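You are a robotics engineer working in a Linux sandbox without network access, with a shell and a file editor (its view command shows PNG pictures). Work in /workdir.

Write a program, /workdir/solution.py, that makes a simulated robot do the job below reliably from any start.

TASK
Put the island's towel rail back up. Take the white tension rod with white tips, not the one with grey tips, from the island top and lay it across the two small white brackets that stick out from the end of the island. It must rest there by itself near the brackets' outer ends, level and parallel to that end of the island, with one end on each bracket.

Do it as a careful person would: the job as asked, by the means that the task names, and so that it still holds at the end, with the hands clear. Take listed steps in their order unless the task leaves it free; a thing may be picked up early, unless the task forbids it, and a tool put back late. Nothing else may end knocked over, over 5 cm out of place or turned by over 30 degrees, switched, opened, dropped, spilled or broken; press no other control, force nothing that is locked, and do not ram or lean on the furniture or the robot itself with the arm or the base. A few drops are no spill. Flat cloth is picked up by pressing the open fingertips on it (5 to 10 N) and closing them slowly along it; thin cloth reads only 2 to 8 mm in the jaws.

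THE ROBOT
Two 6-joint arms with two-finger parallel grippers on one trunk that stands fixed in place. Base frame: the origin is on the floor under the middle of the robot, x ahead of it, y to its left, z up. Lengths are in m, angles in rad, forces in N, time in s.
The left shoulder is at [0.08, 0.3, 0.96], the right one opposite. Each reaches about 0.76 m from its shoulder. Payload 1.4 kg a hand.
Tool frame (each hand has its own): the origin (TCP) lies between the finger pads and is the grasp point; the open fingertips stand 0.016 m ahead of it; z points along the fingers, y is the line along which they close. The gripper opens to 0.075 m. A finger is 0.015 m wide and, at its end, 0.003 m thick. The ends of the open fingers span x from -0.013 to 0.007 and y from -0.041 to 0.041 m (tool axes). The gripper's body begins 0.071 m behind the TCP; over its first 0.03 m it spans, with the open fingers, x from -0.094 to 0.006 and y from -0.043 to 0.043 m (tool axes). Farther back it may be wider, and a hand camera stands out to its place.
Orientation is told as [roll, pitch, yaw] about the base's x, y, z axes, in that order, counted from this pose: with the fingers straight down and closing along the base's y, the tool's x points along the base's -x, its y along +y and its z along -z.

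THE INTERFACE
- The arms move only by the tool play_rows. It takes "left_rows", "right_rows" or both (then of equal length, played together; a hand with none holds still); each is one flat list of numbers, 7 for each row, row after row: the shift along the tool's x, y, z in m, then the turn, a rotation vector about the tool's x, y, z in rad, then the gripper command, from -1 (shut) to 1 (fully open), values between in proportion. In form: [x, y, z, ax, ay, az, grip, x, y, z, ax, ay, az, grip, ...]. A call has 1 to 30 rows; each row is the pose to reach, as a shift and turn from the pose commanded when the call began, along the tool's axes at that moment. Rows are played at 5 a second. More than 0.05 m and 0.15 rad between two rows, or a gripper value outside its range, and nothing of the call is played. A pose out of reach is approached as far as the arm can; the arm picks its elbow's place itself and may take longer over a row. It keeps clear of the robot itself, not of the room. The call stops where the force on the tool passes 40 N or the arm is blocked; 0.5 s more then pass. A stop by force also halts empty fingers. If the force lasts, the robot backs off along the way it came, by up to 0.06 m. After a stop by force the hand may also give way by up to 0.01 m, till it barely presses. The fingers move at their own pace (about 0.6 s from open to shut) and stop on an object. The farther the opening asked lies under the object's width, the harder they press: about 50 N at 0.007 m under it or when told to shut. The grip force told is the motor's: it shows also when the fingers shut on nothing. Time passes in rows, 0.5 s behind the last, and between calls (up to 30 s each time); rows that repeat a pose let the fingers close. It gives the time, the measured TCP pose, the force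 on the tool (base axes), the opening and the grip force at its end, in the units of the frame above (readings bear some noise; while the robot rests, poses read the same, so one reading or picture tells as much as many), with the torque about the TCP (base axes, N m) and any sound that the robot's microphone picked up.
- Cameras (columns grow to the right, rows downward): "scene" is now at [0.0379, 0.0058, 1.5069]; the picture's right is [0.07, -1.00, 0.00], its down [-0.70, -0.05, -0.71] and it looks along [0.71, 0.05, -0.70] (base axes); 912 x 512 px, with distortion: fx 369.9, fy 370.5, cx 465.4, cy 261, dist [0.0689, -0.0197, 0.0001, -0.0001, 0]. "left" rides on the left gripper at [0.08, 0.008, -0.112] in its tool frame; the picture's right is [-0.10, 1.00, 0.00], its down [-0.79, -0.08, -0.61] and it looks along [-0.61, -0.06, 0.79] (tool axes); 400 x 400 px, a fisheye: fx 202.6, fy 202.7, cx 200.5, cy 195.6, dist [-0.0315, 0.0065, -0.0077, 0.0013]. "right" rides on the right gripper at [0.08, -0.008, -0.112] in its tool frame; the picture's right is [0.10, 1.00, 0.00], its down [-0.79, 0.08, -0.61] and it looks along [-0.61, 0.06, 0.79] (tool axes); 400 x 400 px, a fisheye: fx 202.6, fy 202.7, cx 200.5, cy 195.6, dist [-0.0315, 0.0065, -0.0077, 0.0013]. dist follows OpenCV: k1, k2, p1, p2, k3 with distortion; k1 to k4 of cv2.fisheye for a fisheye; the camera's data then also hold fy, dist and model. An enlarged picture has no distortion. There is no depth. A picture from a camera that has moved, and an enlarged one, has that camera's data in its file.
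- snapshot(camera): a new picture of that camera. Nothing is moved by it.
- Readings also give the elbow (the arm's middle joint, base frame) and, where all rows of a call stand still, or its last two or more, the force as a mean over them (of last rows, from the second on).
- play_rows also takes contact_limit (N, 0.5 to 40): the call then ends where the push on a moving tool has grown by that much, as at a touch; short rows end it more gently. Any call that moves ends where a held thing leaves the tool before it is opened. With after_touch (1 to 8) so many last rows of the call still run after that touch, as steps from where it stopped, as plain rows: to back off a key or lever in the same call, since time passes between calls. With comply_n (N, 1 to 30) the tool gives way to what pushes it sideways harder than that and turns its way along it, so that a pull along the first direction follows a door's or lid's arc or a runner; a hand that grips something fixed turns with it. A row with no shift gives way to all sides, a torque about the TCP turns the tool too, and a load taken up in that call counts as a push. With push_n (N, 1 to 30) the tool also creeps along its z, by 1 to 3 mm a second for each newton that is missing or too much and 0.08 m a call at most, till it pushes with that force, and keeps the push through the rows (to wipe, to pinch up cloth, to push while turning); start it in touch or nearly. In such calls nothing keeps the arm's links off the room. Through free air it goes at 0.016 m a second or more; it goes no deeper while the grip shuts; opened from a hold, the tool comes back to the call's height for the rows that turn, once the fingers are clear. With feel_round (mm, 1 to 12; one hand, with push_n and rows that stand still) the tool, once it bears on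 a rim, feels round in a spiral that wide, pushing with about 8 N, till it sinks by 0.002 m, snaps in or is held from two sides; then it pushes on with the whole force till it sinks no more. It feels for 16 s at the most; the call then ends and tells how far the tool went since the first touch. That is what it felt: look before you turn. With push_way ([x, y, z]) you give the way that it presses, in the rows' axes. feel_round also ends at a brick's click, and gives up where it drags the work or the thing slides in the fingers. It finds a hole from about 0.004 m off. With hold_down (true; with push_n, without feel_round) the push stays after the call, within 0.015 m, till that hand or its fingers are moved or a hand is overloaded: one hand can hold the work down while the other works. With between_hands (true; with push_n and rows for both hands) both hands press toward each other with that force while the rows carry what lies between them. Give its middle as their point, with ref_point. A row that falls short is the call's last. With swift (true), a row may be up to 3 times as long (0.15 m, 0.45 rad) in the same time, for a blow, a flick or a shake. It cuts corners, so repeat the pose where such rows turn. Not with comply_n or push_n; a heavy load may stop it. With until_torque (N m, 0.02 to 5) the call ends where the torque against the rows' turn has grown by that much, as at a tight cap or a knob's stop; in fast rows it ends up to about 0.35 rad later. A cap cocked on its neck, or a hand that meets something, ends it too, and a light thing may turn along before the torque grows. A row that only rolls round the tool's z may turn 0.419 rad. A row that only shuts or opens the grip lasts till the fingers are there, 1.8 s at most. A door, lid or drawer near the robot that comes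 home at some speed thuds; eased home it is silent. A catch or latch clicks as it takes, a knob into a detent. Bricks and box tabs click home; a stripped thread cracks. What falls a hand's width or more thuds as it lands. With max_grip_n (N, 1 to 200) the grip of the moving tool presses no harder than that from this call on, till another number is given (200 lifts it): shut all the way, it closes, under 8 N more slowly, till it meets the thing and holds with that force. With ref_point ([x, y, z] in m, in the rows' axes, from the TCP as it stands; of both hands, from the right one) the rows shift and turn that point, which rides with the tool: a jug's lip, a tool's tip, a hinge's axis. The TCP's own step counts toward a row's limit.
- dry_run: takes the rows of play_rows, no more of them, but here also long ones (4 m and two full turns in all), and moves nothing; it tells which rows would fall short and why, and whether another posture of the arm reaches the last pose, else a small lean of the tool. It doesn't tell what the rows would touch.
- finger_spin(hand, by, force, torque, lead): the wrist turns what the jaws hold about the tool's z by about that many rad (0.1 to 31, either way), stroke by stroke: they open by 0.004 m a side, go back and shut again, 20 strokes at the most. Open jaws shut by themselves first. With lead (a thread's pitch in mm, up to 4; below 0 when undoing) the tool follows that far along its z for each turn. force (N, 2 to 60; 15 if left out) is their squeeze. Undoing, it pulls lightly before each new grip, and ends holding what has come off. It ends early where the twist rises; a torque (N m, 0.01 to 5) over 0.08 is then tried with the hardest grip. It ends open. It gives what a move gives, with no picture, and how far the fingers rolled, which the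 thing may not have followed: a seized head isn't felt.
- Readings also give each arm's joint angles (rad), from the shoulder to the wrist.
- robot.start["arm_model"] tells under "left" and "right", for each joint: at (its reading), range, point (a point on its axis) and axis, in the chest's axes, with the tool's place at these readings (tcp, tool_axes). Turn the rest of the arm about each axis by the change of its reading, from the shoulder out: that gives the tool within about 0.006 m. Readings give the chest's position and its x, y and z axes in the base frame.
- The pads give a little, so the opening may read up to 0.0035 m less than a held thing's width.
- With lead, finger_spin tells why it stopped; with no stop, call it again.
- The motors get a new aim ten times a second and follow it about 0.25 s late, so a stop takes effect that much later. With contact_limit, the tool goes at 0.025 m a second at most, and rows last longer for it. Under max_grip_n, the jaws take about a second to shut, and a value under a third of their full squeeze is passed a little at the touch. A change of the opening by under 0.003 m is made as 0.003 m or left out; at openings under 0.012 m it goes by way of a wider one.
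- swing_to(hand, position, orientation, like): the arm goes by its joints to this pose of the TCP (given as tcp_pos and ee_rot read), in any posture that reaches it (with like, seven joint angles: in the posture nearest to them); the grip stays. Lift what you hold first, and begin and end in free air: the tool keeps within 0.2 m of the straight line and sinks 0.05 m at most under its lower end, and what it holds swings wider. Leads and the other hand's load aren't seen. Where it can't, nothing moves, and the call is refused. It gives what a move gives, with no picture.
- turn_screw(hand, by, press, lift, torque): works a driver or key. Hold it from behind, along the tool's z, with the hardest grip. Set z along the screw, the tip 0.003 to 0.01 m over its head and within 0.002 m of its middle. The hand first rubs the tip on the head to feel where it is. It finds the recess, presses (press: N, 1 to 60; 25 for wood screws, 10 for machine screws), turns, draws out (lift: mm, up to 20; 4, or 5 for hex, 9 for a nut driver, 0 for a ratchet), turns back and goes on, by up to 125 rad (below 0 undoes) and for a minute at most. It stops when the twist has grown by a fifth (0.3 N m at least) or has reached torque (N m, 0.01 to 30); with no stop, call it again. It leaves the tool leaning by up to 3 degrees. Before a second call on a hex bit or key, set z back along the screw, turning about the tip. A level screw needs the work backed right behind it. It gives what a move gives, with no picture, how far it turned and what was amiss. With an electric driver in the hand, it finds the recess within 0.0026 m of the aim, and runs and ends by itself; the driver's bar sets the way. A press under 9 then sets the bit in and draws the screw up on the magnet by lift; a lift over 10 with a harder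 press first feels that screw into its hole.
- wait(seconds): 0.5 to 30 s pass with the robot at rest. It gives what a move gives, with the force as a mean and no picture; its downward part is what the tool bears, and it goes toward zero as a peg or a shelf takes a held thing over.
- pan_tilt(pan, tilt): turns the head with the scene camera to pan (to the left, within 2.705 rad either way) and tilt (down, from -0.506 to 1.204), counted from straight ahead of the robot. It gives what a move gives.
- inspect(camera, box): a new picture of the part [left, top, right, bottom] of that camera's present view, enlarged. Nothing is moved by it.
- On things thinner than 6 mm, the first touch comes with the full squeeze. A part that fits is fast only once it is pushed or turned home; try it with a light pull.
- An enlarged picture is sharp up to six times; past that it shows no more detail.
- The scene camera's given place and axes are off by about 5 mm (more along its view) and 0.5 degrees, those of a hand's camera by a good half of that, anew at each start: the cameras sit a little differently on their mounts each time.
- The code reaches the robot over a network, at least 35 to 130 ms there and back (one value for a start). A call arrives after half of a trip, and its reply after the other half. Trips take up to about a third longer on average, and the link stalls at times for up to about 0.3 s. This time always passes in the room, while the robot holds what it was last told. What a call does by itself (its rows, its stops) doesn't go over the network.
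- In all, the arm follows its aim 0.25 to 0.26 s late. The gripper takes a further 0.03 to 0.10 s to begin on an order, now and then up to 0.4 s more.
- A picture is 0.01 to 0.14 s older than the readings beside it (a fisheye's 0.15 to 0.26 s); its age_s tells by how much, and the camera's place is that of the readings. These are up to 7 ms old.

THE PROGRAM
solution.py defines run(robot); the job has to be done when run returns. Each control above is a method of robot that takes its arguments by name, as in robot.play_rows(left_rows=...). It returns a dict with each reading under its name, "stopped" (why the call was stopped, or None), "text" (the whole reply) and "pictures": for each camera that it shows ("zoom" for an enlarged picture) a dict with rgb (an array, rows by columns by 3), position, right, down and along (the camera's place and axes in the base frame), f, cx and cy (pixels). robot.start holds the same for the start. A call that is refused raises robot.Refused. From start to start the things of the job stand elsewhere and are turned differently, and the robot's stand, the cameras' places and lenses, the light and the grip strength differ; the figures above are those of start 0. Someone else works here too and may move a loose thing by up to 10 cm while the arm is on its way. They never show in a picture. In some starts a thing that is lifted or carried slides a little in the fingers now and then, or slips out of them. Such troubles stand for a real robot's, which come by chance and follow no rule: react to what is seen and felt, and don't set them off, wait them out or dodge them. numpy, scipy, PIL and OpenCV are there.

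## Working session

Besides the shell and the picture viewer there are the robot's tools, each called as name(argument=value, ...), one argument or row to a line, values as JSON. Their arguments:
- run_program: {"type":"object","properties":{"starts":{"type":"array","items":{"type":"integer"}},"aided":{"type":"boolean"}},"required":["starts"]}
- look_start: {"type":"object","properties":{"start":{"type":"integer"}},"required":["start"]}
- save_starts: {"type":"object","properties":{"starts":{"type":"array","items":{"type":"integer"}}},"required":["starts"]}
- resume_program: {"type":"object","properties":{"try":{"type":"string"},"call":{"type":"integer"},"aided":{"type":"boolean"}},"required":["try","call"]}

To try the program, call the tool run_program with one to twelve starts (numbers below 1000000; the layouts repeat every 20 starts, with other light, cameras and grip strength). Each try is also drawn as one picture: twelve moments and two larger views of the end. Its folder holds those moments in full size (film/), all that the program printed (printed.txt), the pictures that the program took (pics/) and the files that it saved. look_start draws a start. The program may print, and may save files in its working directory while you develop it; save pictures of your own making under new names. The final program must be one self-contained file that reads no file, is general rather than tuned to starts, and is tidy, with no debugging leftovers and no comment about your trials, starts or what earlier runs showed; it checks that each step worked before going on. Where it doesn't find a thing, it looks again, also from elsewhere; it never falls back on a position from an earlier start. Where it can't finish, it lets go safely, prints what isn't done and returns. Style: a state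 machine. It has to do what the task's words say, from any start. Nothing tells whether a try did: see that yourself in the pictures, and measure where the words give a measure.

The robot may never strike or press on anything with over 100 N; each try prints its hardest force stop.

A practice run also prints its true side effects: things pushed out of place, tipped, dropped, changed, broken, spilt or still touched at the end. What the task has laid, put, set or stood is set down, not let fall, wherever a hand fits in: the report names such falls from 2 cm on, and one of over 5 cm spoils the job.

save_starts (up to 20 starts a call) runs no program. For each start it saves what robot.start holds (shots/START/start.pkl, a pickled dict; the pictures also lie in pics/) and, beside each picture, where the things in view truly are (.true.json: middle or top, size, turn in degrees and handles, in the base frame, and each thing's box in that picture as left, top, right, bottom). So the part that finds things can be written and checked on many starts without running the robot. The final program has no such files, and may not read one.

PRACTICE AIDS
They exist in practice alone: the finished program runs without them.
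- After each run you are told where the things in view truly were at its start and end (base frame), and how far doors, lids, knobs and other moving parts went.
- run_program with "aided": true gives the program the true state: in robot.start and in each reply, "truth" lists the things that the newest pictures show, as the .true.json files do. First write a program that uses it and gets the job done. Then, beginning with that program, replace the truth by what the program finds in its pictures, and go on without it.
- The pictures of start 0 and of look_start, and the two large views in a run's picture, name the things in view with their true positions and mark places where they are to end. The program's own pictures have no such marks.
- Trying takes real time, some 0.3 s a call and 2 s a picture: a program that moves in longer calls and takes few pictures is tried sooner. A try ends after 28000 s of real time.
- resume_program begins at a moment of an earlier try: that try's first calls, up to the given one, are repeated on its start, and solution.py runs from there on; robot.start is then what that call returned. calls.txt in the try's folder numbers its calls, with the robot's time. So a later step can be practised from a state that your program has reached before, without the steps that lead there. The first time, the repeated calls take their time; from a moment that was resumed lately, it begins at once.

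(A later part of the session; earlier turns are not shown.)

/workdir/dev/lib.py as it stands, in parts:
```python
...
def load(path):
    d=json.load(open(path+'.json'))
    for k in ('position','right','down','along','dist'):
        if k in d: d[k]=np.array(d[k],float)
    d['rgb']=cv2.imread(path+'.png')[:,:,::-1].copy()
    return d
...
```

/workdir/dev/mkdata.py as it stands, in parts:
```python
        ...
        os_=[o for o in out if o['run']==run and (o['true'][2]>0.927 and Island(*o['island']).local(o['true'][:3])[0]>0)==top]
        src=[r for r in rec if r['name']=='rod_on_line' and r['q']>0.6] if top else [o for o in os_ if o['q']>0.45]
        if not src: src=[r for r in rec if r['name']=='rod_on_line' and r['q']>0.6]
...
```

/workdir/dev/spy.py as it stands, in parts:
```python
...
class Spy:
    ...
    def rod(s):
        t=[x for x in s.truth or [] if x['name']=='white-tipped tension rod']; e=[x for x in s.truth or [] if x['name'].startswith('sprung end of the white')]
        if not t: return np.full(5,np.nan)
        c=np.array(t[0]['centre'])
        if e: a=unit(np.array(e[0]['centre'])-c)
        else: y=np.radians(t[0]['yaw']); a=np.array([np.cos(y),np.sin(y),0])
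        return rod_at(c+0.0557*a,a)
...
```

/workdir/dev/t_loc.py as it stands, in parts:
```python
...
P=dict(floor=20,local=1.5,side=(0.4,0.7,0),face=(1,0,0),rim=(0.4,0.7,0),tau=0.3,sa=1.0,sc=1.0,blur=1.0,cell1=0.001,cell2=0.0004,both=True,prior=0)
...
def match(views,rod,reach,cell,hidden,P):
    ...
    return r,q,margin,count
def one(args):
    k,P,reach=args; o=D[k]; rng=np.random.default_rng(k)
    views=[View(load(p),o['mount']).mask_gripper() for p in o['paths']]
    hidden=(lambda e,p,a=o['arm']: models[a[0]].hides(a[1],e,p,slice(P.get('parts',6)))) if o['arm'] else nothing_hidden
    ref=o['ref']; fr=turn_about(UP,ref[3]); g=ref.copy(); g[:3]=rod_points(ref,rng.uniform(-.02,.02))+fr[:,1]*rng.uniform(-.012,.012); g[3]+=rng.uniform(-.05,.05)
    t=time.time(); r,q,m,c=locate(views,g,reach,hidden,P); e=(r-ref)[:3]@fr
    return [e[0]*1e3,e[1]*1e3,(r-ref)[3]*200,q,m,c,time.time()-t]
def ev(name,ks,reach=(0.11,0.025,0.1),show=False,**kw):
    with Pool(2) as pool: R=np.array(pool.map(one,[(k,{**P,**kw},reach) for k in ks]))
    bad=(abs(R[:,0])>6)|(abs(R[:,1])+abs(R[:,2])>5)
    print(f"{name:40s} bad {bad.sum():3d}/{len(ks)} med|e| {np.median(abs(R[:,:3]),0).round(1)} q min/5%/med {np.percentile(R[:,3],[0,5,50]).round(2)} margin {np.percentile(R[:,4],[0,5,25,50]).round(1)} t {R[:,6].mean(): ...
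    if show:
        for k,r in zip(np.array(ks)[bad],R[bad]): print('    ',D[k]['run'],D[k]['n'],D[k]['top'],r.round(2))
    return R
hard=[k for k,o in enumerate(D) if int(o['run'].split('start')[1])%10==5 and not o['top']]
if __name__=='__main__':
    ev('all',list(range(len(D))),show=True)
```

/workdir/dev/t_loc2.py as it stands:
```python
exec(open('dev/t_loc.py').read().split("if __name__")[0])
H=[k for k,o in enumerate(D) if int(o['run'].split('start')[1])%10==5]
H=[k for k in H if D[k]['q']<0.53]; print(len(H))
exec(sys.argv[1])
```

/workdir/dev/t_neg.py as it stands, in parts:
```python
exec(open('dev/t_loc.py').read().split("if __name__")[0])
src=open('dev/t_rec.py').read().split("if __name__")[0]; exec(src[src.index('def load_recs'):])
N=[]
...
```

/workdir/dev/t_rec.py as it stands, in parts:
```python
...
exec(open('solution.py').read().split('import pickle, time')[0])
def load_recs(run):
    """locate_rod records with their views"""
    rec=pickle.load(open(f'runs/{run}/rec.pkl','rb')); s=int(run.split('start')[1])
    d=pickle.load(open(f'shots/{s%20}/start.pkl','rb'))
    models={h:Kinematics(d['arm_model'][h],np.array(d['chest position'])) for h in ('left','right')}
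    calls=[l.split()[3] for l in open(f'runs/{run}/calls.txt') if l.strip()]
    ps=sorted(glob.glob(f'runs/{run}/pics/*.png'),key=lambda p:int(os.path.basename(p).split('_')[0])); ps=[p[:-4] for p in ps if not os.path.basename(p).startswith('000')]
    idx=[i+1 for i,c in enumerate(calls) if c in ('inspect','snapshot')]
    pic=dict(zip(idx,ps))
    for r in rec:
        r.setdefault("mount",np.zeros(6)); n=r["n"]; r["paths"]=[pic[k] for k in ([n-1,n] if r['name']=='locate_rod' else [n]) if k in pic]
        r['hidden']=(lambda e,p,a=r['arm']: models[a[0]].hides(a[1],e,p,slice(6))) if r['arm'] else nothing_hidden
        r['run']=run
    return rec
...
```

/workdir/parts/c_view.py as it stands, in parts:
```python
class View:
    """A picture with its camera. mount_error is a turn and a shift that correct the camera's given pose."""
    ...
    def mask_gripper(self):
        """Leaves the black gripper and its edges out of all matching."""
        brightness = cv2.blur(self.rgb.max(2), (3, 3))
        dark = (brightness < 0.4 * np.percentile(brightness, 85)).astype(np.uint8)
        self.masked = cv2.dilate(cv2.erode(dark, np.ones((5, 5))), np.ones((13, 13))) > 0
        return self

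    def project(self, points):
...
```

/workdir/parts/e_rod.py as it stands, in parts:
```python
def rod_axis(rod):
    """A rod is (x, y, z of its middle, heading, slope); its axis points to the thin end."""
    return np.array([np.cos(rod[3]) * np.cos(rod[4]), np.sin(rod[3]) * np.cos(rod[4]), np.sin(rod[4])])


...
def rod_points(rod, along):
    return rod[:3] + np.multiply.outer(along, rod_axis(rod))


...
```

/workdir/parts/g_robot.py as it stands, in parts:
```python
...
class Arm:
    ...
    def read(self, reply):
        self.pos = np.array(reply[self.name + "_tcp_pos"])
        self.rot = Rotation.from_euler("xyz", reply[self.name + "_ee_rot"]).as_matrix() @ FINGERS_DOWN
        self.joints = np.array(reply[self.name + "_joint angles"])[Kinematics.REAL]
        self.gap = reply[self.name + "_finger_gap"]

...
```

```bash
cd /workdir && cat > dev/t_hand2.py <<'EOF'
exec(open('dev/t_loc.py').read().split("if __name__")[0])
src=open('dev/t_rec.py').read().split("if __name__")[0]; exec(src[src.index('def load_recs'):])
P.update(local=0.3,side=(0.6,0.4,-0.3))
def near(rod,pos,rot):
    ax=rod_axis(rod)@rot; m=(rod[:3]-pos)@rot; return m-(m@ax)*ax, ax
def tips(view):
    """the two fingertips: topmost dark pixels left and right of the middle"""
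    b=view.rgb.max(2); dark=cv2.erode((cv2.blur(b,(3,3))<0.4*np.percentile(b,85)).astype(np.uint8),np.ones((2,2)))
    n,lab=cv2.connectedComponents(dark); big=np.isin(lab,np.unique(lab[-3])[1:]) 
    out=[]
    for c0,c1 in ((120,198),(198,280)):
        r,c=np.nonzero(big[215:290,c0:c1]); 
        out.append([c[r<=r.min()+2].mean()+c0,r.min()+215] if len(r) else [np.nan]*2)
    return np.array(out)
rows=[]; ims=[]
for d in sorted(glob.glob('runs/01[23]_start*')):
    rec=load_recs(d[5:])
    for i,r in enumerate(rec):
        if r['name']!='hand': continue
        nxt=[x for x in rec[i:] if x['name'] in('grasped','rod_on_line')]
        if not nxt or nxt[0]['name']!='grasped' or not nxt[0]['ok']: continue
        g=nxt[0]; pos,rot=r['arm'][2:]; along,lean,facing,pick=r['plan']
        real=near(r['true'],pos,rot)[0][1]-near(g['true'],*g['arm'][2:])[0][1]
        v=View(load(r['paths'][0])).mask_gripper(); hold=rod_points(r['guess'],along)
        hid=lambda e,p:np.linalg.norm(p-hold,axis=-1)>0.11
        f,q,_,c=match([v],r['guess'],(0.008,0.035,0.12),0.001,hid,P)
        old=(rod_points(r['fit'],along)-pos)@rot[:,1]; new=(rod_points(f,along)-pos)@rot[:,1]
        t=tips(v); nom=v.project(pos+np.array([[-0.003,-0.0225,0.016],[-0.003,0.0225,0.016]])@rot.T); px=(t-nom).mean(0); mm=px[0]/np.linalg.norm(nom[0]-nom[1])*45
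        rows.append([real*1e3,old*1e3,new*1e3,mm,q,c,np.degrees(lean),np.degrees(pick[4]),(f-r['guess'])[3]*1e3,(r['fit']-r['guess'])[3]*1e3])
        print(d[5:],r['n'],r['arm'][0][0],np.round(rows[-1],1),px.round(0))
R=np.array(rows)
for n,e in (('old',R[:,1]-R[:,0]),('new',R[:,2]-R[:,0]),('new+tips',R[:,2]-R[:,3]-R[:,0])): print(n,'rms',np.sqrt(np.nanmean(e**2)).round(1),'max',np.nanmax(abs(e)).round(1))
EOF
python3 dev/t_hand2.py
```

```text
012_start20 19 r [  0.5  -3.2  -4.1  -0.6   1.3  76.   35.  -17.5  69.9  55.1] [-1. -9.]
012_start20 22 r [  3.4  -0.2  -0.4  -0.7   1.3  80.   35.  -17.5  59.9  51.6] [ -1. -10.]
012_start21 19 l [ -0.6  -0.6  -0.5  -1.2   1.2  89.   35.    5.  -54.9 -51. ] [ -2. -10.]
012_start21 23 l [ -0.    1.    1.4  -1.3   1.2  95.   35.    5.  -45.  -48.2] [-2. -9.]
012_start22 19 l [-7.5 -7.2 -7.4  0.3  1.3 89.  35.  10.   0.   4.3] [ 1. -7.]
012_start22 23 l [-1.2 -1.8 -2.   0.3  1.3 92.  35.  10.   0.   2.9] [ 0. -7.]
012_start23 19 l [ -6.6  -3.2  -2.6   0.3   1.3  96.   15.    2.5 -50.  -48.2] [ 0. -4.]
012_start23 23 l [ -4.3  -2.8  -3.2   0.1   1.3  92.   15.    2.5 -45.  -48. ] [ 0. -4.]
012_start24 19 l [ 5.3  7.   6.8  1.8  1.2 97.  15.  12.5 10.  14.4] [ 3. -8.]
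012_start24 22 l [-1.4  0.7  0.1  2.   1.2 96.  15.  12.5 15.  14.1] [ 3. -8.]
012_start25 19 l [  2.2  -0.8  -0.   -1.4   1.2  89.   25.  -12.5  64.9  38.8] [-2. -6.]
012_start25 23 l [  1.8  -1.   -0.9  -1.3   1.1  88.   25.  -12.5  54.9  29.9] [-2. -6.]
012_start26 19 l [ 5.2  5.7  6.1  0.3  1.2 89.  35.   0.  30.  29.8] [  1. -11.]
012_start26 23 l [-0.2  0.7  1.   0.1  1.3 82.  35.   0.  30.  29.7] [  0. -10.]
012_start27 20 r [ 13.7  16.6  15.8   1.2   1.2  94.  -10.   15.  -20.   -5.6] [  2. -11.]
012_start27 23 r [ -3.6   0.7  -0.3   1.4   1.2  89.  -10.   15.  -15.    7.7] [  2. -12.]
012_start27 52 l [-3.4 -1.9 -2.1  0.6  1.1 89.  35.  12.5 15.   6.2] [ 1. -6.]
012_start27 56 l [-1.2  0.6  0.2  0.7  1.1 93.  35.  12.5 15.   1.8] [ 1. -6.]
012_start28 62 l [-11.5 -10.3  -9.7   1.2   1.3  96.   15.    2.5 -25.  -23.1] [  2. -13.]
012_start28 65 l [ -0.6   0.7   1.    1.3   1.3  96.   15.    2.5 -25.  -24. ] [  2. -14.]
012_start29 19 r [ 2.4  4.6  5.3  6.   1.3 81.  35.   5.  30.  36.9] [10. -6.]
012_start29 23 r [-1.5  6.6  4.3  5.8  1.1 85.  35.   5.  30.  43.3] [10. -8.]
013_start30 19 r [  3.3   0.9   1.6   nan   1.3  87.   35.  -10.   45.   38.9] [nan nan]
013_start30 23 r [  1.2  -2.4  -2.4   nan   1.2  89.   35.  -10.   30.   31.9] [nan nan]
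013_start31 19 r [-3.4 -4.3 -4.8 -0.5  1.3 87.  35.  -2.5  0.  -0.8] [-1. -7.]
013_start31 23 r [ 0.7  0.6  0.3 -0.2  1.3 93.  35.  -2.5  0.   0.8] [-0. -7.]
013_start32 19 r [-0.1  1.5  1.3  3.9  1.3 89.  30.  -5.  35.  30.6] [ 6. -6.]
013_start32 23 r [-1.7  0.7  0.8  3.7  1.2 94.  30.  -5.  40.  36.5] [ 6. -6.]
013_start33 19 l [ -3.8  -4.1  -4.2  -2.1   1.3  79.   30.    2.5 -35.  -29.8] [-3. -5.]
013_start33 23 l [ -0.5  -2.   -2.3  -1.9   1.3  82.   30.    2.5 -40.  -33.7] [-3. -5.]
013_start34 19 l [ -1.8  -6.3  -6.9  -4.6   1.2  87.   35.  -22.5   0.    2.7] [-8. -8.]
013_start34 22 l [  5.5  -0.7  -1.9  -5.    1.1  87.   35.  -22.5  10.    8.6] [-8. -8.]
013_start35 19 r [17.5 18.6 20.3  4.2  1.3 78.  35.   0.  45.  56.6] [ 7. -6.]
013_start35 23 r [-2.1 -0.2  0.9  4.   1.3 85.  35.   0.  40.  44.9] [ 7. -7.]
013_start36 19 r [-1.9 -1.6 -1.1  0.2  1.2 83.  35.  -7.5 50.  34.3] [ 0. -3.]
013_start36 23 r [ 1.1  0.6  0.8  0.5  1.3 83.  35.  -7.5 35.  26. ] [ 1. -3.]
013_start37 19 r [ -2.4  -1.3   2.1  -1.8   0.7  95.   30.    0.  -20.  -37.1] [-3. -8.]
013_start37 23 r [ -1.4  -2.6  -0.8  -2.1   0.7 102.   30.    0.  -10.  -47.1] [-3. -9.]
013_start37 48 r [  1.2   9.6   5.2  -1.6   0.9  77.   35.    7.5  -5.  -37.1] [-3. -8.]
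013_start37 51 r [ -8.5  -8.7  -7.9  -1.6   0.9  92.   35.    7.5 -35.  -54.6] [-3. -8.]
013_start38 19 l [-5.1 -5.  -4.7 -1.   1.3 77.  35.   0.   5.   6. ] [-2. -7.]
013_start38 23 l [-0.2 -1.8 -1.7 -1.4  1.3 84.  35.   0.   5.  -3.2] [-2. -7.]
013_start39 19 r [-7.  -7.5 -7.1  0.6  1.3 84.  25.   0.  15.  19.2] [  1. -10.]
013_start39 23 r [ 1.7  2.4  0.4  0.7  1.2 85.  25.   0.  20.  20.3] [  1. -10.]
old rms 2.8 max 8.4
new rms 2.7 max 7.3
new+tips rms 2.1 max 6.3
```

```bash
cd /workdir && sed -i "s/views=\[View(load(p),o\['mount'\]).mask_gripper() for p in o\['paths'\]\]/views=[mk(View(load(p),o['mount']),P) for p in o['paths']]/" dev/t_loc.py && python3 - <<'EOF'
s=open('/workdir/dev/t_loc.py').read()
s=s.replace("def one(args):","""def mk(v,P):
    th=P.get('dark',0.4)
    if th:
        b=cv2.blur(v.rgb.max(2),(3,3)); v.masked=cv2.dilate(cv2.erode((b<th*np.percentile(b,85)).astype(np.uint8),np.ones((5,5))),np.ones((13,13)))>0
    return v
def one(args):""")
s=s.replace(" t {R[:,6].mean():.2f}"," count {np.percentile(R[:,5],[0,5,50]).round(0)}")
open('/workdir/dev/t_loc.py','w').write(s)
EOF
python3 dev/t_loc2.py "
B=dict(local=0.3,side=(0.6,0.4,-0.3)); A=sorted(set(H)|set(range(0,len(D),3)))
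ev('dark.4 parts5',A,**B,parts=5,show=True)
ev('dark.3 parts5',A,**B,parts=5,dark=0.3,show=True)
ev('nodark parts5',A,**B,parts=5,dark=0,show=True)
ev('nodark parts9',A,**B,parts=9,dark=0,show=True)
ev('nodark parts7',A,**B,parts=7,dark=0,show=True)
"
```

```text
45
dark.4 parts5                            bad   0/126 med|e| [1.5 0.4 0.5] q min/5%/med [0.63 0.7  0.9 ] margin [ 6.7  9.1 15.2 21.9] count [ 66.  95. 134.]
dark.3 parts5                            bad   0/126 med|e| [1.5 0.4 0.5] q min/5%/med [0.63 0.7  0.89] margin [ 7.6  9.3 15.3 23.5] count [ 80. 104. 164.]
nodark parts5                            bad   0/126 med|e| [1.6 0.4 0.5] q min/5%/med [0.45 0.52 0.77] margin [ 7.8 10.1 16.2 23. ] count [104. 146. 210.]
nodark parts9                            bad   5/126 med|e| [1.4 0.4 0.6] q min/5%/med [0.26 0.64 0.9 ] margin [ 0.1  8.9 14.9 21.9] count [ 11.  62. 149.]
     011_start15 26 True [-4.33  5.16  5.98  0.54  2.43 13.    0.16]
     011_start15 35 True [28.24 21.41 10.03  0.26  0.69 39.    0.17]
     011_start15 80 True [-4.23 25.82 12.93  0.28  0.1  19.    0.17]
     011_start15 180 True [-3.19 16.97 18.49  0.52  5.96 11.    0.18]
     011_start15 189 True [-7.02 24.61 29.26  0.31  0.73 23.    0.17]
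nodark parts7                            bad   0/126 med|e| [1.4 0.4 0.5] q min/5%/med [0.56 0.64 0.85] margin [ 8.7  9.6 15.7 21.5] count [ 90. 109. 164.]
```

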